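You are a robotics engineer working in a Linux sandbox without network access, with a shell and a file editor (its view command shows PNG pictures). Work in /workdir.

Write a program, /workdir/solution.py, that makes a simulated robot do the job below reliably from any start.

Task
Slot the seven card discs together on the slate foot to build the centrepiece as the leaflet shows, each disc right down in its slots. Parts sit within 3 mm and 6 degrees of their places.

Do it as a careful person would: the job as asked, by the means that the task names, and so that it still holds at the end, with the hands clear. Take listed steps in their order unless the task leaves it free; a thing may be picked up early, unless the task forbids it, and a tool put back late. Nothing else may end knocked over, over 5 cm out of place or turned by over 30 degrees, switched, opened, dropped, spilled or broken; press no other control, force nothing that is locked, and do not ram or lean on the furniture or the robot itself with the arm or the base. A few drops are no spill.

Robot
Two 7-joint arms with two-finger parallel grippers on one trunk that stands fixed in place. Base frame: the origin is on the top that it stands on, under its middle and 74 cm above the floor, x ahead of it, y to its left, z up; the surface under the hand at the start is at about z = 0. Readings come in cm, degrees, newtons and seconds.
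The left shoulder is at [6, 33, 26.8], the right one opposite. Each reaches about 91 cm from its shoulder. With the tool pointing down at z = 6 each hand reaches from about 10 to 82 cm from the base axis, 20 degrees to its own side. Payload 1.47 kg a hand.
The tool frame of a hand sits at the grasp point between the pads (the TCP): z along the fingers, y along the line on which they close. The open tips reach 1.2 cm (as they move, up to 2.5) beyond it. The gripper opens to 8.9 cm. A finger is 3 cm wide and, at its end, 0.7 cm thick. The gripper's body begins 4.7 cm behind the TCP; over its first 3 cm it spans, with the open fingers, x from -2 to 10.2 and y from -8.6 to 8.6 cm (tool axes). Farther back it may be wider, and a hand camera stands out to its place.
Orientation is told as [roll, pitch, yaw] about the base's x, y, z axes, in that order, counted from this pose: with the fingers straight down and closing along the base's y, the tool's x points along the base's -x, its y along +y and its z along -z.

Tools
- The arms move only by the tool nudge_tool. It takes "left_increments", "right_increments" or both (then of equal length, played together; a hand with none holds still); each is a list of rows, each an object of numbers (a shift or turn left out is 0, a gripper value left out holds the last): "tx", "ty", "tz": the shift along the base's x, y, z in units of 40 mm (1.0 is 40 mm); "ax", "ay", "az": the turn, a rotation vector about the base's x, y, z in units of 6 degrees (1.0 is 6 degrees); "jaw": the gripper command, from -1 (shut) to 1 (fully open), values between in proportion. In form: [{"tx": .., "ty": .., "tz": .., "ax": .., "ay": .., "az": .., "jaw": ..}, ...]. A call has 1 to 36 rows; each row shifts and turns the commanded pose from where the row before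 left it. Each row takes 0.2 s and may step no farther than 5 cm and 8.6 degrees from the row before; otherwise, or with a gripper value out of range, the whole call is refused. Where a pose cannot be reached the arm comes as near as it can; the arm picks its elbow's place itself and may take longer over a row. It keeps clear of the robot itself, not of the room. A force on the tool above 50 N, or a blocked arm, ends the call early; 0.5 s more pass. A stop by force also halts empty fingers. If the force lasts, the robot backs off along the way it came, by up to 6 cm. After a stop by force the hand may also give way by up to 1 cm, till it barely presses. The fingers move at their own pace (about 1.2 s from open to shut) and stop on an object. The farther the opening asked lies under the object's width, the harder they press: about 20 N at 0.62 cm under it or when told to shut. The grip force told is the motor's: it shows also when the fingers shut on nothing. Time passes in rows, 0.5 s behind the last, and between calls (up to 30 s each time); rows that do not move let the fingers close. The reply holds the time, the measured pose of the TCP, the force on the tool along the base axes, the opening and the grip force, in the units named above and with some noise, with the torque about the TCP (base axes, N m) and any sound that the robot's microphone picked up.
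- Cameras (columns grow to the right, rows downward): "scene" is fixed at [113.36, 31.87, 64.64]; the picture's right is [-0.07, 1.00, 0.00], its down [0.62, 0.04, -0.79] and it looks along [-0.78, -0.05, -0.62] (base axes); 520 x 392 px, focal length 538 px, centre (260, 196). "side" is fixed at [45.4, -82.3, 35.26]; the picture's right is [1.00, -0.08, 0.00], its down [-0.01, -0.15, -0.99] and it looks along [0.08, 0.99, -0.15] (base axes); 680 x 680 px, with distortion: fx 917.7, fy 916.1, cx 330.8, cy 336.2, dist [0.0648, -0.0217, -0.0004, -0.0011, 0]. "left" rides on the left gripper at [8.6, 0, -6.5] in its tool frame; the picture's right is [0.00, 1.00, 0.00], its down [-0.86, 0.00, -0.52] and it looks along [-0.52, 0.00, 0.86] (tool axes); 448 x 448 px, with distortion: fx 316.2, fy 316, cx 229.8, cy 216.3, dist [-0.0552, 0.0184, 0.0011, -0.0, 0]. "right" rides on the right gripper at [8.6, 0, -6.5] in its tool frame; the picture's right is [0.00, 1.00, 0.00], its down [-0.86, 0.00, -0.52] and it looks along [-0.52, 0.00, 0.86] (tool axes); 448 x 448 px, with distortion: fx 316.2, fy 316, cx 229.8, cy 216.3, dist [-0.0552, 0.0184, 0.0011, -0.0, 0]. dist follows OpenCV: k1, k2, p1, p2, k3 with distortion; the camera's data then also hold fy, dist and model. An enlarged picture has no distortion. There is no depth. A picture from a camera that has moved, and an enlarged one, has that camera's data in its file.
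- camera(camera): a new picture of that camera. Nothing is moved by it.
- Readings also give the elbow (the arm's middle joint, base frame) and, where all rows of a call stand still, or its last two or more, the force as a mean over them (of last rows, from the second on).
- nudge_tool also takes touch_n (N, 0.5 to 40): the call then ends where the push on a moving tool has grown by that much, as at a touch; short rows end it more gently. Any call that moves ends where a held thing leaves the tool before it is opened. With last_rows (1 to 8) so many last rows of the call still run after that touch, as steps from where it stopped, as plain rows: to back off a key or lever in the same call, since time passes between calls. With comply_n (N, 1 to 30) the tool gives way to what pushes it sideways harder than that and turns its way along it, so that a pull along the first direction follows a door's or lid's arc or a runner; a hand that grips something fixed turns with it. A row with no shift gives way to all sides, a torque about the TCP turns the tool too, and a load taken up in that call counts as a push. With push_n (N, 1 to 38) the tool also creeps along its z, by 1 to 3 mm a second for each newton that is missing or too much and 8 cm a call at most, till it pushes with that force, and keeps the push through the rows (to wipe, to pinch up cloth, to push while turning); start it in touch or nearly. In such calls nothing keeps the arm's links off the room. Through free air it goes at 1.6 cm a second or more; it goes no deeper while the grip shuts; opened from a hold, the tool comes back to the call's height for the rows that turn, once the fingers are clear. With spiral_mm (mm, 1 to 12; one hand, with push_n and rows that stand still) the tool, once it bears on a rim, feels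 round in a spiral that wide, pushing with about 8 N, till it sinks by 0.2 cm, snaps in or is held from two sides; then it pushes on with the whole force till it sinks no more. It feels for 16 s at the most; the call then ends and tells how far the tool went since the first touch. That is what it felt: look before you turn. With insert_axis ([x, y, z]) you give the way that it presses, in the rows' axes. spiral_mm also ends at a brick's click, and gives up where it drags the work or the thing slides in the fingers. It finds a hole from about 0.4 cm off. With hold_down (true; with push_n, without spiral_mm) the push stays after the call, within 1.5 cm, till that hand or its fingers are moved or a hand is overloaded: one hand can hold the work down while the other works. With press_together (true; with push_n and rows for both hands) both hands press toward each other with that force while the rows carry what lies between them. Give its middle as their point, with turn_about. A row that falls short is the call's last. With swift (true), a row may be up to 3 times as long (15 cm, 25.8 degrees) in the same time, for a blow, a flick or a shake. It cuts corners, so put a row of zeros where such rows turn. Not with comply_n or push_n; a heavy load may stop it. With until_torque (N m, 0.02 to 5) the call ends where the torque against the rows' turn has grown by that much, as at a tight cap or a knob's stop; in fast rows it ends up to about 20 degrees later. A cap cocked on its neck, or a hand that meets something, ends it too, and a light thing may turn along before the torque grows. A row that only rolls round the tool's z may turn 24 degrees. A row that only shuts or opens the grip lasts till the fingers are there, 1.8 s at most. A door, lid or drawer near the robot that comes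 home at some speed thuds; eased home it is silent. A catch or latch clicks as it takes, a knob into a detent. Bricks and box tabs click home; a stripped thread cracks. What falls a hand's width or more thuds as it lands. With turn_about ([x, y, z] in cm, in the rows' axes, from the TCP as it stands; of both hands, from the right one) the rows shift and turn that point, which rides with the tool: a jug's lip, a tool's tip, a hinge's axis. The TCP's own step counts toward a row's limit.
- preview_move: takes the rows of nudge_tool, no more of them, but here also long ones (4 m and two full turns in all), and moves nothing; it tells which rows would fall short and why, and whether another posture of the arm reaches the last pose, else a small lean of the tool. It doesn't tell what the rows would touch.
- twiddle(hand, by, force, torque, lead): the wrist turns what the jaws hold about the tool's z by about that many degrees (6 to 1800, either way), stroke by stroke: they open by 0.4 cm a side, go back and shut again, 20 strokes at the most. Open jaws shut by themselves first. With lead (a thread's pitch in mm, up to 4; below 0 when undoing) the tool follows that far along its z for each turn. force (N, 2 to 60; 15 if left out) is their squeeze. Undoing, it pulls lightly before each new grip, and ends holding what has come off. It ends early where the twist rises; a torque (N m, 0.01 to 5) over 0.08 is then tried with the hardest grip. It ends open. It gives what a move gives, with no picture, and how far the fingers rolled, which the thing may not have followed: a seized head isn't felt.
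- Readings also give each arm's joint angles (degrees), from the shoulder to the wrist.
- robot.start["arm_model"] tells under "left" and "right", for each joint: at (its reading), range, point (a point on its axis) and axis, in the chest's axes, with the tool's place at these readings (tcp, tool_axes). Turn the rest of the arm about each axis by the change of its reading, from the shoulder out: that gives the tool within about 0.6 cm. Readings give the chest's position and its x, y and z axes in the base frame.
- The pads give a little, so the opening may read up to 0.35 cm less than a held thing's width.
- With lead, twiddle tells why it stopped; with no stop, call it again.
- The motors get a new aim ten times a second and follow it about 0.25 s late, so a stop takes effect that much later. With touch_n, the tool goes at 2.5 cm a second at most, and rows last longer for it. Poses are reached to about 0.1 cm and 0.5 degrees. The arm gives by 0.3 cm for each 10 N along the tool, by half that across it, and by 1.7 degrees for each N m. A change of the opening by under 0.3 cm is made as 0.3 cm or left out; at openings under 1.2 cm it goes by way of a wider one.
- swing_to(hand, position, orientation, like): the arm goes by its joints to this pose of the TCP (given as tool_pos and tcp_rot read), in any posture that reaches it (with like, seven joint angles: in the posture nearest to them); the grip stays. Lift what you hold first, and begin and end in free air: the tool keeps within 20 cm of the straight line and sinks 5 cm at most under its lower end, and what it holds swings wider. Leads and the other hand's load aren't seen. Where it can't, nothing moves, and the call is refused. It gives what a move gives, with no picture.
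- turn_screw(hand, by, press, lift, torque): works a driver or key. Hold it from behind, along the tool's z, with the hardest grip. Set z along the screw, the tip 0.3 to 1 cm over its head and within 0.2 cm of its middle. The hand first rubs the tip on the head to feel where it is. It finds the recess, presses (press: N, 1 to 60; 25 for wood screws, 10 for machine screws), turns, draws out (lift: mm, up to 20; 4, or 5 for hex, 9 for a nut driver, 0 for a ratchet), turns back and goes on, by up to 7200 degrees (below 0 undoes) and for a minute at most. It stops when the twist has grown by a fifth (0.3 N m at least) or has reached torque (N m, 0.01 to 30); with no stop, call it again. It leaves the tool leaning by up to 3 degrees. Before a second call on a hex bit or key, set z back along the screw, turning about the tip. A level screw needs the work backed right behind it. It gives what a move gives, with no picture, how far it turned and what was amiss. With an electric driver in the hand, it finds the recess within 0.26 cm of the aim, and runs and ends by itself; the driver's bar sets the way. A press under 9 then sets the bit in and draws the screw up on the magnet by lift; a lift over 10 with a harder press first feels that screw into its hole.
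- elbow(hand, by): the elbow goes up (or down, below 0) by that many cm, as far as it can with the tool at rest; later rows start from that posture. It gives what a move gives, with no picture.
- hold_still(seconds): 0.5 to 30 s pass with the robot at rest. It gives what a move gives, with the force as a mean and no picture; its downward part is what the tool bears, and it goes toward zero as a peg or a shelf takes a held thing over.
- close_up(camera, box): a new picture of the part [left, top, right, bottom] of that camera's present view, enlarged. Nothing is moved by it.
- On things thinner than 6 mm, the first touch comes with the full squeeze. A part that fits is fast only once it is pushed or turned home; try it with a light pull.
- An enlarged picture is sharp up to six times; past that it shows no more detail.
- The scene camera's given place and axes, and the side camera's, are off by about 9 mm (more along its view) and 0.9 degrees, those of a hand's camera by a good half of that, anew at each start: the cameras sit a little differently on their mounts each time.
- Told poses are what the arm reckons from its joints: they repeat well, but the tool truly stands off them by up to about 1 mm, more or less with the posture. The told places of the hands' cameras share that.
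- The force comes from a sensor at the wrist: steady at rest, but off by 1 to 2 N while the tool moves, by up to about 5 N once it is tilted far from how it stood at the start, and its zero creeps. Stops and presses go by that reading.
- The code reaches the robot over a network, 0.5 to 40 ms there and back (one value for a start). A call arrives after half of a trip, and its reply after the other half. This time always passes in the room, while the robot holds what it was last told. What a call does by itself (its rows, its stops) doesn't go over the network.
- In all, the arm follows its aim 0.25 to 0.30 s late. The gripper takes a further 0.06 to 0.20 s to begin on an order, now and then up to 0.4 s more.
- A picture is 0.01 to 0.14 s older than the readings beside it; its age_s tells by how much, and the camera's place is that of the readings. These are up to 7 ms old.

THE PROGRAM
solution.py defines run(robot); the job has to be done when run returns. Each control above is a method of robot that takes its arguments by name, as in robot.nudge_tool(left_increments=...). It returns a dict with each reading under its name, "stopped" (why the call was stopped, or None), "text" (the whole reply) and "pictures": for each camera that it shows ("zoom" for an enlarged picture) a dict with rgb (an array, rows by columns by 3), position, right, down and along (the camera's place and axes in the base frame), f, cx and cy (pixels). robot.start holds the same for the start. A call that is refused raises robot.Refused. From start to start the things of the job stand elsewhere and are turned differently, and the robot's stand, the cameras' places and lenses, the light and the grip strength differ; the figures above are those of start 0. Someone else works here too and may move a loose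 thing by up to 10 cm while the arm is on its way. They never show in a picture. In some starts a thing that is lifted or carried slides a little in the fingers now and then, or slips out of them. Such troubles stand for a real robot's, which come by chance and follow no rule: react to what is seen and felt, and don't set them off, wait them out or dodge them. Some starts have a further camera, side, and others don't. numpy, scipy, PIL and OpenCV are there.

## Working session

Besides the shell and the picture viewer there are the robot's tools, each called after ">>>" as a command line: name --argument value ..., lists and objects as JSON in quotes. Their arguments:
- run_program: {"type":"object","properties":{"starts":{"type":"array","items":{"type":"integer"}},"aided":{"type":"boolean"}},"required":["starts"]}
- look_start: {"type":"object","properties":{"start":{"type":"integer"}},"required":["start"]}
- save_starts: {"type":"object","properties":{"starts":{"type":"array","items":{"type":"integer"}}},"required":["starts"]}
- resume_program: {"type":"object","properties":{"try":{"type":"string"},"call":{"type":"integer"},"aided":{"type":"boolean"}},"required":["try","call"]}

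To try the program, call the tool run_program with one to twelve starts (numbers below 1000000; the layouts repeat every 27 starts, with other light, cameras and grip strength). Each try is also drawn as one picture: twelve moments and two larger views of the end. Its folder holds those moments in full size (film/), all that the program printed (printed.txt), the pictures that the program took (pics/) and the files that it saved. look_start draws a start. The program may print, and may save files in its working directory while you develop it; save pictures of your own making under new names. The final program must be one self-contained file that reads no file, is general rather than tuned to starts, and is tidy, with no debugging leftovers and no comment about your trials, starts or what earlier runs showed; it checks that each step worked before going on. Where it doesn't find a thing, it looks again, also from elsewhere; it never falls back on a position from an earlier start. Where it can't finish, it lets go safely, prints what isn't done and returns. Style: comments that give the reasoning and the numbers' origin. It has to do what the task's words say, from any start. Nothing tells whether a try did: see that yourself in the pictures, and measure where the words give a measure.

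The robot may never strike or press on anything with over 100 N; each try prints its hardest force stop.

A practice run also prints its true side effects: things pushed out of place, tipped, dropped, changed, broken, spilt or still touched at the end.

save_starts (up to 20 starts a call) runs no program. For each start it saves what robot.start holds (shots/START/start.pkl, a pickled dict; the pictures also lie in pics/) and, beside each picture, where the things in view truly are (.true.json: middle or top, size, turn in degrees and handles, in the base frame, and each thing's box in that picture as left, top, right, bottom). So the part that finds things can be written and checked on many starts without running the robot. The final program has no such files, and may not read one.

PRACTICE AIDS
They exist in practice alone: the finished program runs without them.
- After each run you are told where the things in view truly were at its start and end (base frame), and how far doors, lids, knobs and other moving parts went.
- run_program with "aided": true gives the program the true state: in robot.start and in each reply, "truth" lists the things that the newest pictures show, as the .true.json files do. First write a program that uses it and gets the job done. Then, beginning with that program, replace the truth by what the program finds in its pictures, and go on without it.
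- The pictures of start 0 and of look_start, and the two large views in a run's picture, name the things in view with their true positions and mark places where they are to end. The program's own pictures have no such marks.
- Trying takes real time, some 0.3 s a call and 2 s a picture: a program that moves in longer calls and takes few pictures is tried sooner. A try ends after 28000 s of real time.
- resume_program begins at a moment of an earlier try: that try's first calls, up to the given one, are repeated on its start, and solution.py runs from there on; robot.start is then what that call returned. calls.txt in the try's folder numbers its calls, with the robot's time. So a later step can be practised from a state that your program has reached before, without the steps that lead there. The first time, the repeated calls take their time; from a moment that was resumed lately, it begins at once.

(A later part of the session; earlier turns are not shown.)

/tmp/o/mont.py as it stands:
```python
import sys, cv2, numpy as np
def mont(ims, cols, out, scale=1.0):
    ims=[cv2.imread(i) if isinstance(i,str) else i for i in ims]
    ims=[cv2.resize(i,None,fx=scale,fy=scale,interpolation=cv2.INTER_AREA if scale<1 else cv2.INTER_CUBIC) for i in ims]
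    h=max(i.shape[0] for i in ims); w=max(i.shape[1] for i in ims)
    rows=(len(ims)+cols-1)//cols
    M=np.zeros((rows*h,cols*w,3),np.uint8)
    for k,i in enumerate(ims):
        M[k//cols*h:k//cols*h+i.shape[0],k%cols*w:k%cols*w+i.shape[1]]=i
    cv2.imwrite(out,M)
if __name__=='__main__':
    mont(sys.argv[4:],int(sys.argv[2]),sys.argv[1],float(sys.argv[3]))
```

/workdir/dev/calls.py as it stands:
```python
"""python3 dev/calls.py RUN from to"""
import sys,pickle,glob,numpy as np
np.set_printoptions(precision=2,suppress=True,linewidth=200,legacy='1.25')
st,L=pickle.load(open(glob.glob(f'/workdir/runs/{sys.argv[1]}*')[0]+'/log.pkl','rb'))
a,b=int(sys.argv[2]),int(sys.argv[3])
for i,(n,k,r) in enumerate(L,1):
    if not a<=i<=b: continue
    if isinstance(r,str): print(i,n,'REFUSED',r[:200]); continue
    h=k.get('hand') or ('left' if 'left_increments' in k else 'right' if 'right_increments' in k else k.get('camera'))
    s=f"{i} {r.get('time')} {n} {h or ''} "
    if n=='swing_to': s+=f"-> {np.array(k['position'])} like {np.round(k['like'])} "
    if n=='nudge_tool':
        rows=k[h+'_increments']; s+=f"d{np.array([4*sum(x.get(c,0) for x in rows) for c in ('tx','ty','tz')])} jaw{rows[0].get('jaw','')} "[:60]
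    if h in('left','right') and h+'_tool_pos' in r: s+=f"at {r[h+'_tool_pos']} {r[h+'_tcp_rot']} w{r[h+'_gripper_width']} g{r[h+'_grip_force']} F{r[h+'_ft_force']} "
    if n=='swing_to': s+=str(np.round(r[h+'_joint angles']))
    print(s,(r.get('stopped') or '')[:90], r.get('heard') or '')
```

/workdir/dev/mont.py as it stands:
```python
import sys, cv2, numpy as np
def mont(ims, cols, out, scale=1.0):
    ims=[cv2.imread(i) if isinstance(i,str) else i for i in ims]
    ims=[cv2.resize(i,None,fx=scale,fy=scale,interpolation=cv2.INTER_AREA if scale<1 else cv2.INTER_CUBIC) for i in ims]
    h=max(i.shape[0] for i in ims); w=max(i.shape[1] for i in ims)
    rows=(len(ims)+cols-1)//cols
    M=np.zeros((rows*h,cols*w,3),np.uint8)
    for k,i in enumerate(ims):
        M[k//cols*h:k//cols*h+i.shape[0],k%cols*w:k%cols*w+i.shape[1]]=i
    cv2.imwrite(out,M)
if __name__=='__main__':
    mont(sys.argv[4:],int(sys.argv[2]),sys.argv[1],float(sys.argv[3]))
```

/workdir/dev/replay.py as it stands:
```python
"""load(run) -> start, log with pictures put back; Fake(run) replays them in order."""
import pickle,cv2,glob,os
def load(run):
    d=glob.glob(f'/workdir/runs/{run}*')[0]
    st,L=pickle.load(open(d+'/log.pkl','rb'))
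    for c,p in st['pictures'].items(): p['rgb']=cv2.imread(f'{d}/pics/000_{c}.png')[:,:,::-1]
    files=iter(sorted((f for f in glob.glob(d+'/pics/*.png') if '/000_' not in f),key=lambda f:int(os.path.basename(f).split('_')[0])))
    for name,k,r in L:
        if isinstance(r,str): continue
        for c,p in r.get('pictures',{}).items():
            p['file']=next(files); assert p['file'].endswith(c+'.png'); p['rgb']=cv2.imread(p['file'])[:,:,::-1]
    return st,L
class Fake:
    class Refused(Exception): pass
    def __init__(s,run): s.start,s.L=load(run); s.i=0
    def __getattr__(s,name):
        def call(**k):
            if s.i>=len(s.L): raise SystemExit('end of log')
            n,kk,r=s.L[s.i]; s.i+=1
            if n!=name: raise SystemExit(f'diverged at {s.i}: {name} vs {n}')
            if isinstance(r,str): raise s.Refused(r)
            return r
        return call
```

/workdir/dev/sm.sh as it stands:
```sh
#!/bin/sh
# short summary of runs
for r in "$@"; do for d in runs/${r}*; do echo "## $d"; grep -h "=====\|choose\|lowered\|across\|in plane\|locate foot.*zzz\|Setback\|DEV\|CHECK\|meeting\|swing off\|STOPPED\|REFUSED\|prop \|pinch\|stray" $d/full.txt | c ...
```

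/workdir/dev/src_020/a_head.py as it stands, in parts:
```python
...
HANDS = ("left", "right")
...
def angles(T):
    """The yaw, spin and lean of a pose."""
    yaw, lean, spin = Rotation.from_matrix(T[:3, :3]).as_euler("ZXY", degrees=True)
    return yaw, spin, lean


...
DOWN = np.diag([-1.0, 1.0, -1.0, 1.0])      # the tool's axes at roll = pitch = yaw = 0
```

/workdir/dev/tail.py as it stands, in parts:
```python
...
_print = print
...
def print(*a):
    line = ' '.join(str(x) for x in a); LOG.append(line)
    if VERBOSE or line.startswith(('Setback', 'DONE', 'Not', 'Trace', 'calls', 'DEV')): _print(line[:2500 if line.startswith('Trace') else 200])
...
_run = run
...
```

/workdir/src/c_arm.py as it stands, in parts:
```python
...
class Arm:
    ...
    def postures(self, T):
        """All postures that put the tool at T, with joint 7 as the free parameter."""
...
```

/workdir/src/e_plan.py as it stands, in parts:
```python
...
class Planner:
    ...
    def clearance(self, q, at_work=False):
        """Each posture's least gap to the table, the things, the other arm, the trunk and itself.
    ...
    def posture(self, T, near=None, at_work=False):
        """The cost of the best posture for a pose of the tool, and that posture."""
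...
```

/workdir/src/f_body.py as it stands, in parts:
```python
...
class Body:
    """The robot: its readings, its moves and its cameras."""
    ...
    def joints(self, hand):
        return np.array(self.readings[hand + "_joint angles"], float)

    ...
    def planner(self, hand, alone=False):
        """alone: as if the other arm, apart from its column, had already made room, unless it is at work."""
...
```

```bash
cd /workdir && ls runs/022_start12 runs/022_start12/film; for s in 17 13 15 2; do sh dev/sm.sh 022_start$s | grep -v "=====\|choose\|CHECK" ; done
```

```text
runs/022_start12:
calls.txt
film
film.png
full.txt
log.pkl
pics
printed.txt
solution.py

runs/022_start12/film:
00_0s.png
01_26s.png
02_57s.png
03_83s.png
04_107s.png
05_133s.png
06_167s.png
07_209s.png
08_252s.png
09_312s.png
10_409s.png
11_487s.png
## runs/022_start17
   swing off 19 [ 14. -72.  25. 108.  36. 137.  62.] [ 36.  15.   2.   4. -10. -18.  29.]
   lowered True [0.03 0.04 0.03] [-0.5, 0.0, 0.6]
   swing off 86 [ 84.   2.  -9.  60.   0. 119. -25.] [-15.  -0.  16.   0.  -0.  -0.   0.]
   lowered True [ 0.01 -0.03  0.01] [0.0, 0.0, 1.1]
   lowered True [ 0.03 -0.03  0.06] [-0.5, -0.1, 0.7]
   lowered True [ 0.03  0.11 -0.09] [-0.1, -0.1, 0.5]
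   lowered True [-0.02 -0.13  0.07] [-0.4, -0.2, 0.6]
   swing off 232 [-19.   0.   1.  79.  -0. 101.  40.] [-14.   0.  14.  -0.  -0.  -0.   0.]
   lowered True [ 0.02  0.02 -0.08] [0.0, 0.0, 0.7]
   lowered True [ 0.05 -0.09 -0.01] [-1.1, -0.3, 0.8]
## runs/022_start13
   lowered True [-0.03  0.    0.  ] [-0.3, 0.2, 1.0]
   lowered True [-0.01  0.08  1.86] [-0.4, -0.2, 0.9]
[29] in plane [ 0.02 -0.07  4.52] [ -0.  179.9   0. ] support [0.95] 219 
   across -0.05 0.09
   lowered True [0.05 0.12 0.02] [0.0, 0.0, 0.4]
   lowered True [-0.   -0.09 -0.07] [0.0, -0.3, 0.7]
   lowered True [ 0.02 -0.14 -0.05] [0.0, -0.3, 0.8]
   STOPPED 238 nudge_tool stopped in row 2 (right hand): the held thing left the tool; the commanded pose is now the measured one
Setback: a green disc has slipped out of the fingers
DEV at call 238 352.7
[61] stray [10.9  15.99  4.25] [-75.6   4.5  -0.1] support [0.93, 0.91] 518 [ 0.97  0.25 -0.  ]
   swing off 257 [ 86.   3.  -2. 122.   3.  51. 158.] [-12.   0.  12.  -0.  -1.   0.   0.]
   lowered True [-0.05  0.03  0.86] [-0.5, 0.0, 0.7]
   lowered True [-0.03  0.03 -0.01] [-0.2, -0.2, 0.6]
## runs/022_start15
   swing off 51 [ 51.   1.  37. 124.  -1.  53.  22.] [ 31.  -0. -31.   0.   0.  -0.  -0.]
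   lowered True [-0.03  0.01  0.03] [0.0, 0.2, 0.6]
   lowered True [-0.03  0.02  0.73] [0.3, 0.4, 0.0]
   lowered True [-0.04 -0.02 -0.04] [0.1, 0.0, 1.0]
   lowered True [-0.    0.06  0.03] [-0.4, 0.2, 0.7]
   lowered True [-0.02 -0.02  0.01] [-0.2, 0.1, -0.3]
   lowered True [ 0.03 -0.03  0.02] [0.0, 0.1, 0.3]
   lowered True [ 0.05 -0.07 -0.02] [0.0, 0.0, 0.2]
## runs/022_start2
   lowered True [-0.02 -0.04  0.08] [0.4, 0.3, 0.5]
   lowered True [ 0.01 -0.01  1.77] [-0.2, 0.2, 0.1]
[24] in plane [-0.09 -0.02  2.78] [ -0.  179.1   0. ] support [0.8] 200 
   across 0.15 1.65
   lowered True [0.01 0.   0.01] [-0.4, 0.2, 1.5]
   lowered True [0.04 0.02 0.11] [-0.4, 0.1, 0.4]
   lowered True [-0.02  0.05 -0.  ] [-0.5, 0.5, 1.0]
   lowered True [ 0.02 -0.04 -0.06] [-0.1, 0.2, 1.2]
   lowered True [ 0.1  -0.03  0.01] [0.0, 0.3, 1.2]
   lowered True [ 0.09 -0.01 -0.08] [0.1, 0.4, 0.8]
## runs/022_start23
   lowered True [-0.03  0.01  0.05] [-0.4, 0.6, 0.8]
   STOPPED 85 nudge_tool stopped in row 3 (left hand): the held thing left the tool; the commanded pose is now the measured one
Setback: a pink disc has slipped out of the fingers
DEV at call 85 125.1
[22] stray [19.66 10.58  1.76] [  70.8 -167.5   89.6] support [1.0, 0.97] 371 [-0.01  0.    1.  ]
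Setback: no pink disc can be taken hold of
DEV at call 96 138.1
Setback: no pink disc can be taken hold of
DEV at call 96 138.1
Setback: no pink disc can be taken hold of
DEV at call 96 138.1
Setback: no pink disc can be taken hold of
DEV at call 96 138.1
Setback: no pink disc can be taken hold of
DEV at call 96 138.1
Setback: no pink disc can be taken hold of
DEV at call 96 138.1
Setback: no pink disc can be taken hold of
DEV at call 96 138.1
Setback: no pink disc can be taken hold of
DEV at call 96 138.1
Setback: no pink disc can be taken hold of
DEV at call 96 138.1
Setback: no pink disc can be taken hold of
DEV at call 96 138.1
Setback: no pink disc can be taken hold of
DEV at call 96 138.1
Setback: no pink disc can be taken hold of
DEV at call 96 138.1
Setback: no pink disc can be taken hold of
DEV at call 96 138.1
Setback: no pink disc can be taken hold of
DEV at call 96 138.1
Setback: no pink disc can be taken hold of
DEV at call 96 138.1
Setback: no pink disc can be taken hold of
DEV at call 96 138.1
Setback: no pink disc can be taken hold of
DEV at call 96 138.1
Setback: no pink disc can be taken hold of
DEV at call 96 138.1
Setback: no pink disc can be taken hold of
DEV at call 96 138.1
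Setback: no pink disc can be taken hold of
DEV at call 96 138.1
Setback: no pink disc can be taken hold of
DEV at call 96 138.1
Setback: no pink disc can be taken hold of
DEV at call 96 138.1
Setback: no pink disc can be taken hold of
DEV at call 96 138.1
Setback: no pink disc can be taken hold of
DEV at call 96 138.1
Setback: no pink disc can be taken hold of
DEV at call 96 138.1
Setback: no pink disc can be taken hold of
DEV at call 96 138.1
Setback: no pink disc can be taken hold of
DEV at call 96 138.1
Setback: no pink disc can be taken hold of
DEV at call 96 138.1
Setback: no pink disc can be taken hold of
DEV at call 96 138.1
```

```bash
cd /workdir && python3 dev/calls.py 022_start12 325 347 | cut -c1-260; ls runs/022_start12/pics | tail -8; tail -5 runs/022_start12/printed.txt
```

```text
325 456.2 nudge_tool right d[0 0 0] jaw-0.5955056179775281 at [46.72, -41.95, 18.25] [0.2, 0.0, -129.2] w1.8 g0.0 F[-0.8, -0.2, 0.1]   
326 458.1 swing_to right -> [ 43.32 -43.73  33.66] like [-15. -19.  -0. 118.  -1.  79. -13.] at [43.32, -43.71, 33.67] [0.9, 1.0, 177.2] w1.8 g0.0 F[-1.0, -0.1, 0.2] [-18. -18.   2. 118.  -0.  79. -13.]  
327 459.5 swing_to right -> [ 43.38 -45.59  18.41] like [-20. -13.   1. 138.  -1.  52.  22.] at [43.37, -45.61, 18.37] [0.1, 1.7, 140.5] w1.8 g0.1 F[-1.1, 0.2, -0.2] [-23. -12.   4. 138.   0.  53.  21.]  
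328 462.8 nudge_tool right d[ 0.01  0.02 -6.96] jaw at [43.38, -45.61, 11.5] [-0.2, 2.2, 140.5] w1.8 g0.0 F[-0.7, -0.1, 0.2]   
329 463.9 hold_still    
330 None close_up right   
331 466.3 nudge_tool right d[ 0.18 -0.06 -4.51] jaw at [43.53, -45.64, 6.95] [-0.1, 2.1, 140.6] w1.8 g0.1 F[-0.7, 0.0, 0.0]   
332 467.6 nudge_tool right d[0 0 0] jaw-1.0 at [43.53, -45.65, 6.94] [0.1, 1.7, 140.5] w0.24 g25.4 F[-1.0, -0.4, -0.2]   
333 469.0 nudge_tool right d[0. 0. 2.] jaw at [43.57, -45.67, 9.01] [0.1, 1.7, 140.5] w0.24 g25.0 F[-0.6, 0.0, -0.4]   
334 470.0 nudge_tool right d[0. 0. 3.] jaw at [43.56, -45.63, 12.0] [0.0, 1.9, 140.6] w0.24 g24.4 F[-1.0, 0.3, -0.3]   
335 473.0 swing_to right -> [ 29.26 -34.44  22.5 ] like [ -4. -51.   0. 157.  -0.  74. -86.] at [29.27, -34.45, 22.52] [-0.3, -0.2, -96.9] w0.24 g24.8 F[-0.3, -0.1, 0.4] [ -4. -50.   0. 157.   0.  74. -87.]  
336 474.0 hold_still    
337 None close_up right   
338 476.7 nudge_tool right d[ 0.02 -0.02 -4.01] jaw at [29.26, -34.46, 18.47] [0.2, -0.3, -96.9] w0.24 g24.6 F[-1.0, -0.1, -0.2]   
339 477.7 hold_still    
340 None close_up right   
341 479.8 nudge_tool right d[ 0.03 -0.01 -3.31] jaw at [29.36, -34.45, 16.38] [0.2, -0.3, -96.4] w0.24 g24.9 F[-0.8, -0.1, 0.6]  stopped in row 2 (right hand): the force on the tool changed by as much as was asked; the  
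342 481.0 nudge_tool right d[0 0 0] jaw-0.5955056179775281 at [29.26, -34.42, 16.39] [0.2, -0.3, -96.4] w1.8 g0.1 F[-0.8, -0.3, -0.1]   
343 482.3 nudge_tool right d[ 0.  0. 10.] jaw at [29.22, -34.44, 26.4] [0.2, -0.3, -96.5] w1.8 g0.1 F[-0.6, -0.2, 0.1]   
344 484.2 swing_to right -> [ 32.44 -34.75  39.37] like [ -4. -39.   0. 123.  -0.  96. -53.] at [32.44, -34.81, 39.39] [0.1, -0.3, -130.6] w1.8 g0.0 F[-0.9, -0.3, 0.0] [ -3. -39.  -0. 123.  -0.  96. -53.]  
345 486.0 swing_to right -> [ 34.22 -35.03  26.87] like [ -4. -39.   0. 144.   0.  75.   2.] at [34.23, -35.06, 26.86] [-0.1, 0.1, 173.2] w1.8 g0.1 F[-1.0, -0.2, 0.2] [ -4. -39.   0. 144.   0.  75.   2.]  
346 487.0 hold_still    
347 None close_up right   
369_zoom.json
369_zoom.png
376_zoom.json
376_zoom.png
379_zoom.json
379_zoom.png
387_zoom.json
387_zoom.png
    amiss += [disc] * (fit.support() < 0.65 or not seated(disc, inv(seat) @ T))
             ~~~~~~~^~~~~~~~~~~~~~~~~~~~~~~~~~~~~~~~~~~~~~~~~~~~~~~~~~~~~~~~~~~
TypeError: can't multiply sequence by non-int of type 'numpy.bool'

calls 347 cpu 119
```

View /workdir/runs/022_start12/film.png

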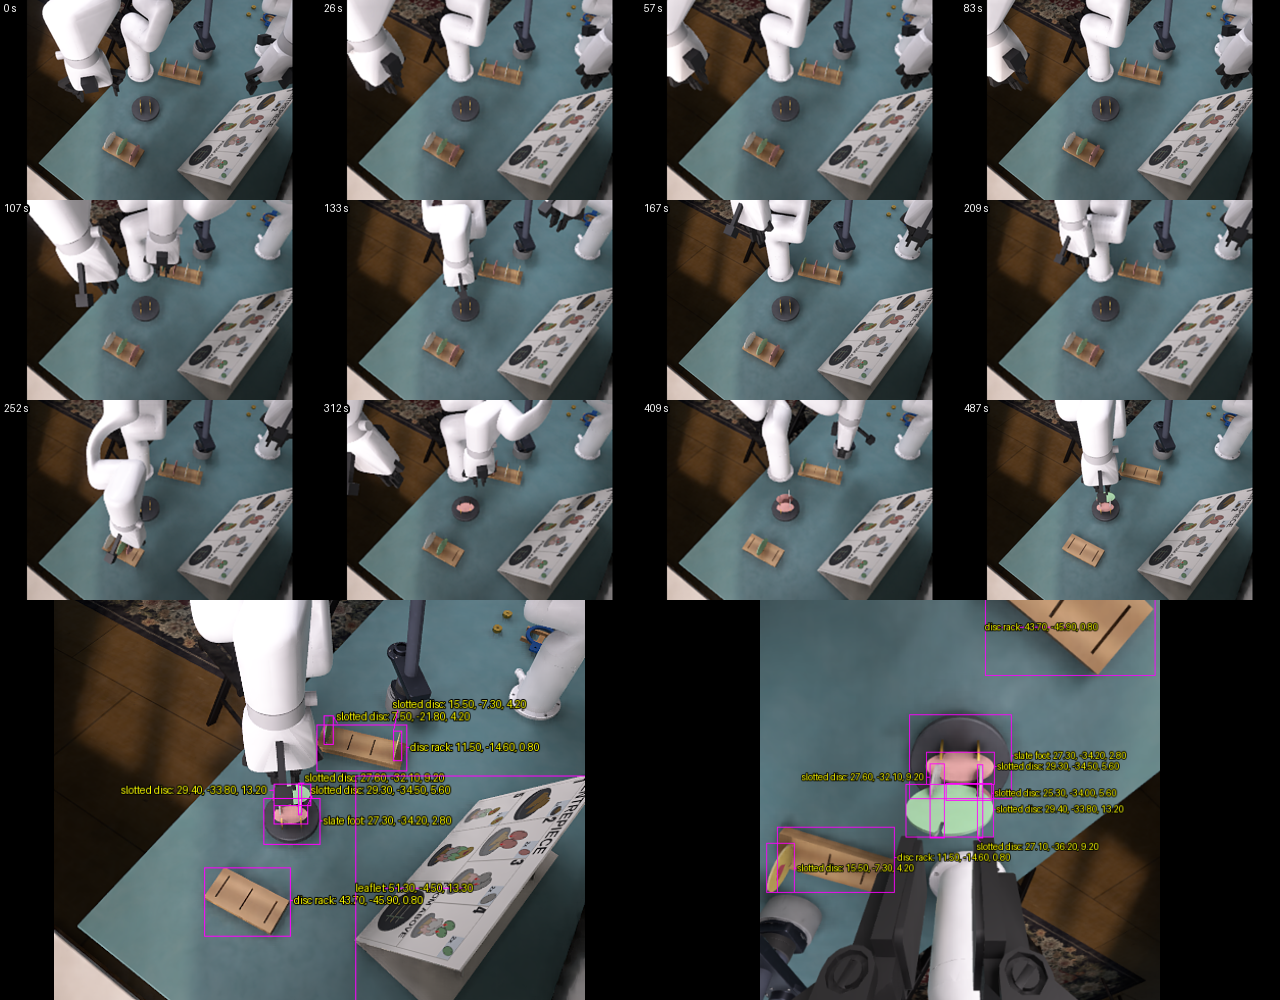

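```bash
cd /workdir && python3 dev/mont.py view/m.jpg 2 1.0 runs/022_start12/pics/369_zoom.png runs/022_start12/pics/376_zoom.png runs/022_start12/pics/379_zoom.png runs/022_start12/pics/387_zoom.png; grep -n "" runs/022_start12/full.txt | sed -n '195,215p' | cut -c1-200
```

```text
195:   mouths [-1.98  0.   -1.06  1.99  0.01 -1.06] held [-0.01 -0.1   2.72] 179.9
196:[75] in fingers [-0.01 -0.1   2.72] [ -0.  179.9   0. ] support [0.75] 139 
197:[76] locate foot [ 27.28 -34.15   0.05] [-6.6  0.   0. ] support [0.84] 557 
198:   mouths [-1.99 -0.01 -1.06  2.    0.01 -1.07] held [-0.01 -0.1   2.72] 179.9
199:   lowered True [ 0.03 -0.04  0.03] [-0.7, 0.2, 0.7]
200:[77] locate foot [ 27.28 -34.2    0.03] [-6.9  0.   0. ] support [0.84] 813 
201:CHECK grey [-0.02  0.06  0.06] [ 0.31 -0.11 -0.06] 0.89
202:===== green 449.4
203:choose 9.6 rack for 3 right  tilt 0 route 5.6
204:[78] locate rack for 3 [ 43.61 -45.75   0.07] [139.9   0.    0. ] support [0.74] 406 
205:[79] measure [ 43.56 -45.75   4.22] [140.5   1.9   0. ] support [0.92] 266 [ 0.03  0.03 -0.05 -0.    1.95  0.6 ]
206:   card [0.04 0.34 0.05] [151, 54, 1, 56] [100, 100, 224, 179]
207:[80] measure [ 43.6  -45.72   4.28] [140.6   1.9   0.1] support [0.92, 0.9] 491 [-0.01 -0.05  0.06  0.05 -0.01  0.09]
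208:[81] in fingers [ 0.02 -0.06  2.67] [  -0.  -179.8    0. ] support [0.86] 115 
209:[82] locate foot [ 27.26 -34.21   0.05] [-6.7  0.   0. ] support [0.84] 805 
210:   mouths [-1.99 -0.   -1.06  2.01  0.01 -1.06] held [ 0.02 -0.06  2.67] -179.8
211:[83] in fingers [ 0.02 -0.05  2.67] [  -0.  -179.8    0. ] support [0.89] 115 
212:[84] locate foot [ 27.27 -34.22   0.07] [-6.6  0.   0. ] support [0.88] 589 
213:   mouths [-1.99 -0.01 -1.05  2.01  0.01 -1.07] held [ 0.02 -0.05  2.67] -179.8
214:   lowered True [0.06 0.03 0.85] [-0.8, -0.1, 0.6]
215:[85] locate foot [ 27.31 -34.21   0.11] [-6.5  0.   0. ] support [0.49] 917 
```

View /workdir/view/m.jpg

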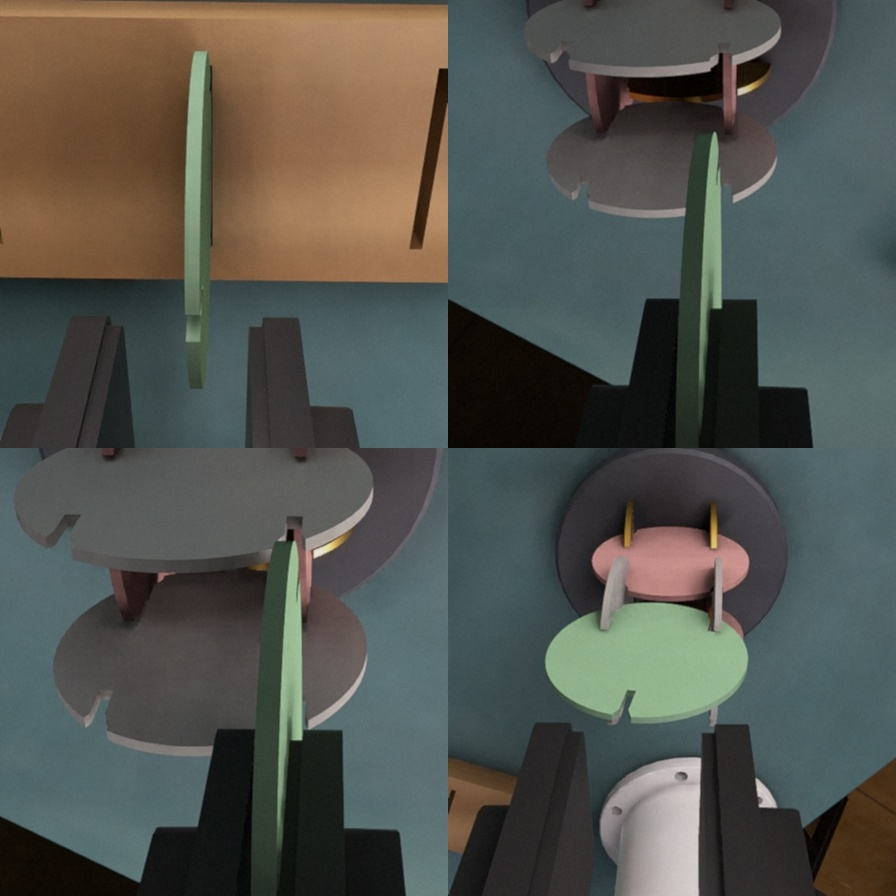

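```bash
cd /workdir && grep -v "^Setback: no pink\|DEV at call 96" runs/022_start23/full.txt | cut -c1-170 | tail -32; ls runs/022_start23/pics | tail -8; python3 dev/calls.py 022_start23 80 96 | cut -c1-220
```

```text
[22] stray [19.66 10.58  1.76] [  70.8 -167.5   89.6] support [1.0, 0.97] 371 [-0.01  0.    1.  ]
===== pink 138.1
===== pink 138.1
===== pink 138.1
===== pink 138.1
===== pink 138.1
===== pink 138.1
===== pink 138.1
===== pink 138.1
===== pink 138.1
===== pink 138.1
===== pink 138.1
===== pink 138.1
===== pink 138.1
===== pink 138.1
===== pink 138.1
===== pink 138.1
===== pink 138.1
===== pink 138.1
===== pink 138.1
===== pink 138.1
===== pink 138.1
===== pink 138.1
===== pink 138.1
===== pink 138.1
===== pink 138.1
===== pink 138.1
===== pink 138.1
===== pink 138.1
===== pink 138.1
Not done: these discs are not in their slots: pink, grey, grey, green, green, gold
calls 96 cpu 72
095_zoom.json
095_zoom.png
107_left.json
107_left.png
110_zoom.json
110_zoom.png
115_zoom.json
115_zoom.png
80 118.7 nudge_tool left d[-0.   -0.09 -4.42] jaw at [21.58, 10.44, 7.05] [0.1, 2.2, 89.2] w1.8 g0.0 F[-0.1, 0.0, 0.2]   
81 119.9 nudge_tool left d[-0.03 -0.1  -0.09] jaw at [21.5, 10.26, 6.9] [-0.4, 1.8, 88.6] w1.8 g0.1 F[-0.1, 0.0, 0.1]   
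82 121.0 nudge_tool left d[0.05 0.08 0.06] jaw at [21.54, 10.34, 7.0] [0.1, 1.8, 89.2] w1.8 g0.1 F[-0.4, 0.0, 0.1]   
83 122.4 nudge_tool left d[0 0 0] jaw-1.0 at [21.54, 10.34, 6.99] [0.1, 1.8, 89.2] w0.24 g18.7 F[-0.4, -0.1, -0.1]   
84 123.8 nudge_tool left d[0. 0. 2.] jaw at [21.58, 10.37, 8.98] [0.0, 1.8, 89.2] w0.24 g18.5 F[0.0, 0.1, -0.1]   
85 125.1 nudge_tool left d[0. 0. 7.] jaw at [21.52, 10.33, 15.99] [0.0, 1.9, 89.2] w0.0 g18.6 F[-0.1, 0.3, 0.0]  stopped in row 3 (left hand): the held thing left the tool; the commanded pose is now the  
86 126.0 nudge_tool left d[0. 0. 3.] jaw at [21.51, 10.35, 19.03] [0.0, 1.8, 89.2] w0.0 g18.0 F[-0.1, -0.1, -0.3]   
87 127.8 swing_to left -> [11.13  4.23 38.  ] like [ 80. -35.  -0. 123.  -0.  92. -70.] at [11.13, 4.22, 38.02] [-0.1, -0.1, 29.9] w0.0 g18.0 F[0.0, -0.4, 0.0] [ 78. -35.   1. 123.   0.  92. -71.]  
88 128.8 hold_still    
89 None camera left   
90 131.9 swing_to left -> [10.68 12.16 18.  ] like [ 94. -57. -15. 166. -13.  70. -96.] at [10.71, 12.19, 17.92] [0.2, -0.1, -6.5] w0.0 g18.1 F[0.1, 0.0, 0.1] [ 92. -56. -14. 166. -12.  70. -98.]  
91 132.9 hold_still    
92 None close_up left   
93 135.6 swing_to left -> [17.18  1.88 30.83] like [ 70. -29.  -0. 131.  -0.  78. -88.] at [17.17, 1.85, 30.8] [0.0, -0.3, 22.0] w0.0 g17.5 F[0.3, -0.2, 0.1] [ 69. -29.   1. 131.   0.  78. -88.]  
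94 137.0 swing_to left -> [19.75 10.57 18.  ] like [ 58. -40.   1. 159.   0.  61. -53.] at [19.8, 10.61, 18.0] [-0.1, -0.2, 69.2] w0.0 g18.0 F[0.2, -0.2, 0.2] [ 57. -40.   2. 159.   1.  61. -53.]  
95 138.1 hold_still    
96 None close_up left   
```

View /workdir/runs/022_start23/film.png

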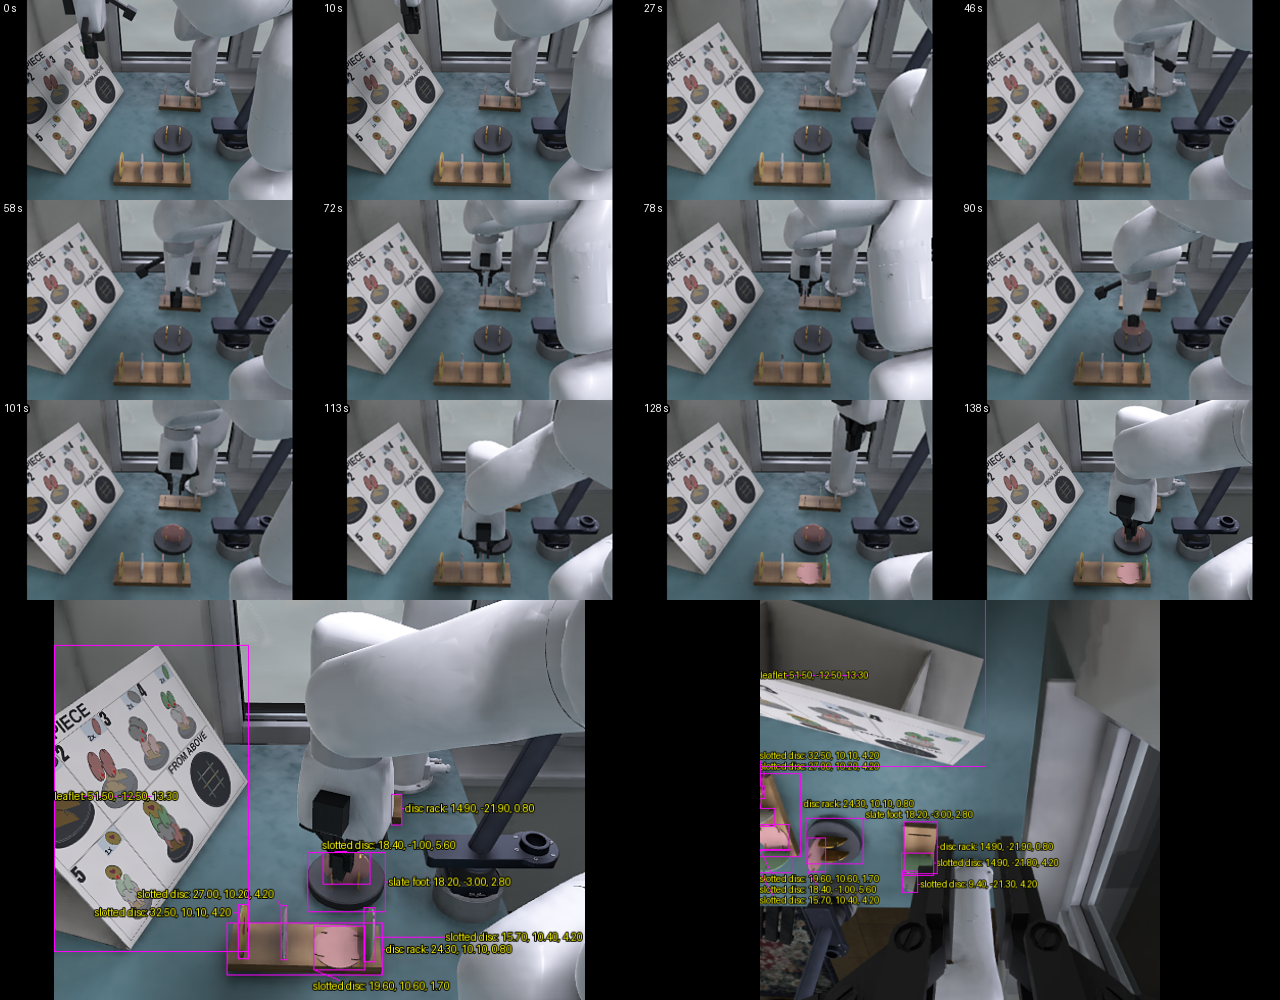

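```bash
cd /workdir && cp solution.py dev/solution_022.py && cat > solution.py <<'EOF'
def run(robot):
    def show(tag, r):
        print(tag, r["right_tool_pos"], r["right_tcp_rot"], r["right_ft_force"], (r["stopped"] or "")[:60])
    show("start", robot.start)
    for n in (4, 6, 9):
        z = robot.hold_still(seconds=0.5)["right_tool_pos"][2]
        if z < 15.62: break
        r = robot.nudge_tool(right_increments=[{"tz": (15.2 - z) / 4}], touch_n=n)
        show(f"push {n}", r)
        print(r["text"][:500])
    r = robot.nudge_tool(right_increments=[{"jaw": -0.6}]); show("open", r)
    r = robot.nudge_tool(right_increments=[{"tz": 1.0}] * 3); show("up", r)
    robot.camera(camera="scene"); robot.camera(camera="right")
EOF
sed -n '340,343p' runs/022_start12/calls.txt | cut -c1-200
```

```text
340 477.7 s close_up
341 479.8 s nudge_tool
342 481.0 s nudge_tool
343 482.3 s nudge_tool
```

>>> resume_program --try "022_start12" --call 341 --aided true

```text
start 12: the program ran to its end; ended at 488 s after 9 calls; force stops 0; side effects: none; picture: runs/023_start12/film.png
truly, at the start (base frame, cm): slate foot middle [27.3, -34.2, 2.8], turned -7.0 degrees; slotted disc middle [10.1, -16.9, 4.2], turned -29.0 degrees; slotted disc middle [47.1, -41.6, 4.2], turned -40.0 degrees; slotted disc middle [12.7, -12.1, 4.2], turned -29.0 degrees; slotted disc middle [40.0, -50.1, 4.2], turned -40.0 degrees; slotted disc middle [7.4, -21.8, 4.2], turned -29.0 degrees; slotted disc middle [43.5, -45.9, 4.2], turned -40.0 degrees; slotted disc middle [15.4, -7.3, 4.2], turned -29.0 degrees; leaflet middle [51.3, -4.5, 13.3], turned -55.0 degrees; disc rack middle [43.6, -45.9, 0.8], turned -40.0 degrees
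truly, at the end (base frame, cm): slate foot middle [27.3, -34.2, 2.8], turned -7.0 degrees; slotted disc middle [25.3, -34.0, 5.6], turned -97.0 degrees; slotted disc middle [29.3, -34.5, 5.6], turned -97.0 degrees; slotted disc middle [27.1, -36.2, 9.2], turned -7.0 degrees; slotted disc middle [27.5, -32.3, 9.2], turned -7.0 degrees; slotted disc middle [7.5, -21.8, 4.2], turned -29.0 degrees; slotted disc middle [29.3, -34.5, 12.8], turned 84.0 degrees; slotted disc middle [15.5, -7.3, 4.2], turned -29.0 degrees; disc rack middle [43.7, -45.9, 0.8], turned -40.0 degrees; disc rack middle [11.5, -14.6, 0.8], turned -29.0 degrees; leaflet middle [51.3, -4.5, 13.3], turned -55.0 degrees
truly, parts that move: window handle turns from 0 (shut) to 90 (open) degrees: 0 at the start, 0 to 0 on the way, 0 at the end
start [29.36, -34.43, 16.39] [0.2, -0.3, -96.4] [-0.8, -0.1, 0.6] stopped in row 2 (right hand): the force on the tool changed
push 4 [29.37, -34.41, 16.36] [0.2, -0.3, -96.4] [-0.9, -0.2, -0.1] stopped in row 1 (right hand): the force on the tool changed
time: 481.8
left_tool_pos: [43.89, 11.13, 42.45]
left_tcp_rot: [-0.2, 0.0, 150.0]
left_ft_force: [0.0, 0.3, -0.1]
left_moment: [-0.04, 0.0, 0.01]
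left_gripper_width: 1.76
left_grip_force: 0.1
left_joint angles: [35.3, -4.9, -4.9, 89.9, -0.6, 95.0, 0.5]
left_elbow: [8.5, 31.77, 56.41]
right_tool_pos: [29.37, -34.41, 16.36]
right_tcp_rot: [0.2, -0.3, -96.4]
right_ft_force: [-0.9, -0.2, -0.1]
right_moment: [0.03, -0.12, 0.0]
right_gripper_width: 0.24
right_grip_force: 25.0
right_joint angles: [-3.2
push 6 [29.33, -34.41, 15.56] [0.2, -0.3, -96.4] [-0.8, -0.3, 1.0] stopped in row 1 (right hand): the force on the tool changed
time: 484.2
left_tool_pos: [43.89, 11.13, 42.45]
left_tcp_rot: [-0.2, 0.0, 150.0]
left_ft_force: [0.2, 0.6, -0.3]
left_moment: [-0.08, 0.02, 0.01]
left_gripper_width: 1.76
left_grip_force: 0.1
left_joint angles: [35.3, -4.9, -4.9, 89.9, -0.6, 95.0, 0.5]
left_elbow: [8.5, 31.77, 56.41]
right_tool_pos: [29.33, -34.41, 15.56]
right_tcp_rot: [0.2, -0.3, -96.4]
right_ft_force: [-0.8, -0.3, 1.0]
right_moment: [0.06, -0.11, -0.01]
right_gripper_width: 0.24
right_grip_force: 25.0
right_joint angles: [-3
open [29.32, -34.52, 15.56] [0.2, -0.3, -96.4] [-0.8, -0.2, 0.2] 
up [29.26, -34.49, 27.54] [0.3, -0.2, -96.5] [-0.8, -0.2, -0.4]
```

```bash
cd /workdir && cat > dev/t_cal.py <<'EOF'
import glob,sys,os
for f in sorted(glob.glob('/workdir/src/*.py'))+['/workdir/dev/tail.py','/workdir/dev/replay.py']: exec(compile(open(f).read(),f,'exec'))
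_visit=Body.visit
def visit(self, choices, near=None):
    try: return _visit(self, choices, near)
    except NoWay:
        pl={h:self.planner(h,alone=True) for h in HANDS}
        n=0
        for pen,hand,T in choices:
            q=self.arms[hand].postures(T)
            c,qq=pl[hand].posture(T,self.joints(hand))
            if len(q): n+=1; _print(pen,T[:3,3],round(angles(T@DOWN)[0]),len(q),c,qq, pl[hand].clearance(q).max())
        _print(n,len(choices), self.joints('left'), self.joints('right'))
        raise SystemExit
Body.visit=visit
_run(Fake(sys.argv[1]))
EOF
python3 dev/t_cal.py 022_start12 | tail -40; python3 dev/calls.py 022_start12 52 64 | cut -c1-200
```

```text
Setback: the rack for 4 was not found
0 90 [  70.9   40.5    1.    69.7   -0.8   69.8 -107.8] [ 13.1 -19.9 -28.6 105.3   0.5  94.8  -0.4]
52 95.3 hold_still    
53 None camera right   
54 None close_up right   
55 99.4 swing_to left -> [ 29.7  -29.89  17.5 ] like [  69.   45.    0.   60.   -0.   75. -140.] at [29.7, -29.9, 17.45] [-0.1, 0.2, -29.9] w1.76 g0.1 F[0.2, 0.0, -0.3] [  68.   46.    3.   60.   -2. 
56 100.4 hold_still    
57 None close_up left   
58 101.9 swing_to left -> [ 28.77 -27.36  27.5 ] like [  69.   38.    1.   55.   -0.   86. -126.] at [28.74, -27.34, 27.54] [-0.2, -0.1, -14.8] w1.76 g0.0 F[0.1, -0.1, -0.1] [  68.   38.    2.   56.  
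59 102.9 hold_still    
60 None close_up left   
61 106.9 swing_to right -> [ 41.03 -43.82  40.37] like [ 15. -20. -30. 105.   0.  95.   0.] at [40.98, -43.85, 40.37] [-9.9, -2.3, 166.7] w1.76 g0.2 F[-0.4, -0.4, 0.5] [ 13. -20. -29. 105.   0.  95.  
62 108.0 swing_to left -> [ 26.7  -29.09  16.5 ] like [  72.   41.   -0.   70.    0.   70. -108.] at [26.67, -29.08, 16.58] [0.0, -0.1, 0.3] w1.76 g0.0 F[0.1, -0.1, 0.2] [  71.   40.    1.   70.   -1.
63 109.0 hold_still    
64 None close_up left   
```

```bash
cd /workdir && cat dev/common.py; ls dev; python3 - <<'EOF'
import json,glob
print(glob.glob('/workdir/shots/12/*'), glob.glob('/workdir/shots/12/pics/*'))
print(open(glob.glob('/workdir/shots/12/pics/*scene.true.json')[0]).read()[:1500])
EOF
```

```text
import glob,pickle,sys,json,time
sys.path.insert(0,'/workdir/dev')
from mont import mont
def draw(view,parts,others=(),scale=2):
    im=cv2.resize(view.rgb[:,:,::-1],None,fx=scale,fy=scale,interpolation=cv2.INTER_CUBIC)
    for i,(plate,T) in enumerate(parts):
        pts,n=view.edges(plate,T,[*parts[:i],*parts[i+1:],*others])
        px=view.project(carry(T,pts)); o,w=view.nearest_edge(px,n,2)
        for p,oo,ww in zip(px,o,w):
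            cv2.circle(im,tuple(np.rint(((p+0.5)*scale-0.5)*8).astype(int)),8,(0,255,0) if ww>0.1 and abs(oo)<1.3 else (0,0,255),-1,cv2.LINE_AA,3)
    return im
np.set_printoptions(precision=3,suppress=True,linewidth=170)
def truth(i):
    th=[]
    for j in [k for k in range(200) if k%27==i%27]:
        for f in glob.glob(f'/workdir/shots/{j}/pics/*.true.json'):
            for t in json.load(open(f))['things']:
                if 'size' in t and not any(u['name']==t['name'] and np.linalg.norm(np.subtract(u['centre'],t['centre']))<2 for u in th): th.append(t)
    out={'discs':[]}
    for t in th:
        T=pose(*t['centre'][:2],0,t['yaw'])
        if t['name']=='slate foot': out['foot']=T
        elif t['name']=='leaflet': out['leaflet']=T
        elif t['name']=='disc rack': out[4 if t['size'][1]>18 else 3]=T
    return out
aid.py
bot1.py
calls.py
common.py
ds1.py
held.pkl
k0.py
kin.py
lay.py
lib0.py
ls.py
mk.sh
mont.py
replay.py
rp.py
slips.py
sm.sh
solution_022.py
src_020
t1.py
t10.py
t11.py
t12.py
t13.py
t14.py
t15.py
t2.py
t3.py
t4.py
t5.py
t6.py
t7.py
t8.py
t9.py
t_cal.py
tail.py
x1.py
x2.py
x3.py
['/workdir/shots/12/start.pkl', '/workdir/shots/12/pics'] ['/workdir/shots/12/pics/000_scene.png', '/workdir/shots/12/pics/000_left.json', '/workdir/shots/12/pics/000_left.png', '/workdir/shots/12/pics/000_side.true.json', '/workdir/shots/12/pics/000_scene.json', '/workdir/shots/12/pics/000_scene.true.json', '/workdir/shots/12/pics/000_right.true.json', '/workdir/shots/12/pics/000_right.png', '/workdir/shots/12/pics/000_left.true.json', '/workdir/shots/12/pics/000_side.json', '/workdir/shots/12/pics/000_right.json', '/workdir/shots/12/pics/000_side.png']
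{"time_s": 0.0, "things": [{"name": "slate foot", "centre": [27.3, -34.2, 2.8], "size": [12.0, 12.0, 5.5], "yaw": -7.0, "tilt": 0, "foot_top_z": [0.0, 5.5], "box": [205, 188, 260, 239]}, {"name": "slotted disc", "centre": [10.1, -16.9, 4.2], "size": [7.0, 0.2, 7.0], "yaw": -29.0, "tilt": 2, "foot_top_z": [0.6, 7.8], "box": [286, 117, 295, 146]}, {"name": "slotted disc", "centre": [47.1, -41.6, 4.2], "size": [7.0, 0.2, 7.0], "yaw": -40.0, "tilt": 2, "foot_top_z": [0.6, 7.8], "box": [200, 283, 221, 318]}, {"name": "slotted disc", "centre": [12.7, -12.1, 4.2], "size": [7.0, 0.2, 7.0], "yaw": -29.0, "tilt": 2, "foot_top_z": [0.6, 7.8], "box": [309, 123, 317, 152]}, {"name": "slotted disc", "centre": [40.0, -50.1, 4.2], "size": [7.0, 0.2, 7.0], "yaw": -40.0, "tilt": 2, "foot_top_z": [0.6, 7.8], "box": [151, 258, 174, 292]}, {"name": "slotted disc", "centre": [7.4, -21.8, 4.2], "size": [7.0, 0.2, 7.0], "yaw": -29.0, "tilt": 2, "foot_top_z": [0.6, 7.8], "box": [264, 112, 273, 141]}, {"name": "slotted disc", "centre": [43.5, -45.9, 4.2], "size": [7.0, 0.2, 7.0], "yaw": -40.0, "tilt": 2, "foot_top_z": [0.6, 7.8], "box": [175, 271, 197, 305]}, {"name": "slotted disc", "centre": [15.4, -7.3, 4.2], "size": [7.0, 0.2, 7.0], "yaw": -29.0, "tilt": 2, "foot_top_z": [0.6, 7.8], "box": [332, 128, 340, 157]}, {"name": "leaflet", "centre": [51.3, -4.5, 13.3], "size": [42.0, 19.3, 26.5], "yaw": -55.0, "tilt": 0, "foot_top_z": [0.0, 26.5], "box": [295, 172, 520, 392]}, {"name": "disc rack", "centr
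```

```bash
cd /workdir && cat dev/t15.py | head -60; cat dev/lay.py | head -30
```

```text
import glob
for f in sorted(glob.glob('/workdir/src/*.py'))+['/workdir/dev/common.py']: exec(open(f).read())
ims=[]
for i in range(40):
    st=pickle.load(open(f'shots/{i}/start.pkl','rb')); V={c:View(p) for c,p in st['pictures'].items()}
    for a in V:
        for b in ('scene','side'):
            if a!=b and b in V:
                P=V[b].camera[:3,3]; p=V[a].project(P)
                if carry(inv(V[a].camera),P)[2]>5 and V[a].inside(p,10):
                    im=V[a].rgb[:,:,::-1].copy(); cv2.circle(im,np.rint(p).astype(int),25,(0,0,255),1); cv2.putText(im,f'{i} {a} sees {b}',(5,20),0,0.6,(0,0,255),2); ims.append(cv2.resize(im,(440,400)))
print(len(ims)); mont(ims[:12],4,'view/m.jpg',1.0)
import glob
for f in sorted(glob.glob('/workdir/src/*.py')): exec(open(f).read())
exec(open('/workdir/dev/common.py').read())
for i in range(27):
    t=truth(i); s=''
    for k in ('foot',3,4,'leaflet'):
        if k in t:
            c=t[k][:2,3]; s+=f" | {k} {c[0]:.0f},{c[1]:.0f} {angles(t[k])[0]:.0f} (L{np.hypot(*(c-[6,33])):.0f} R{np.hypot(*(c-[6,-33])):.0f})"
    print(i,s)
```

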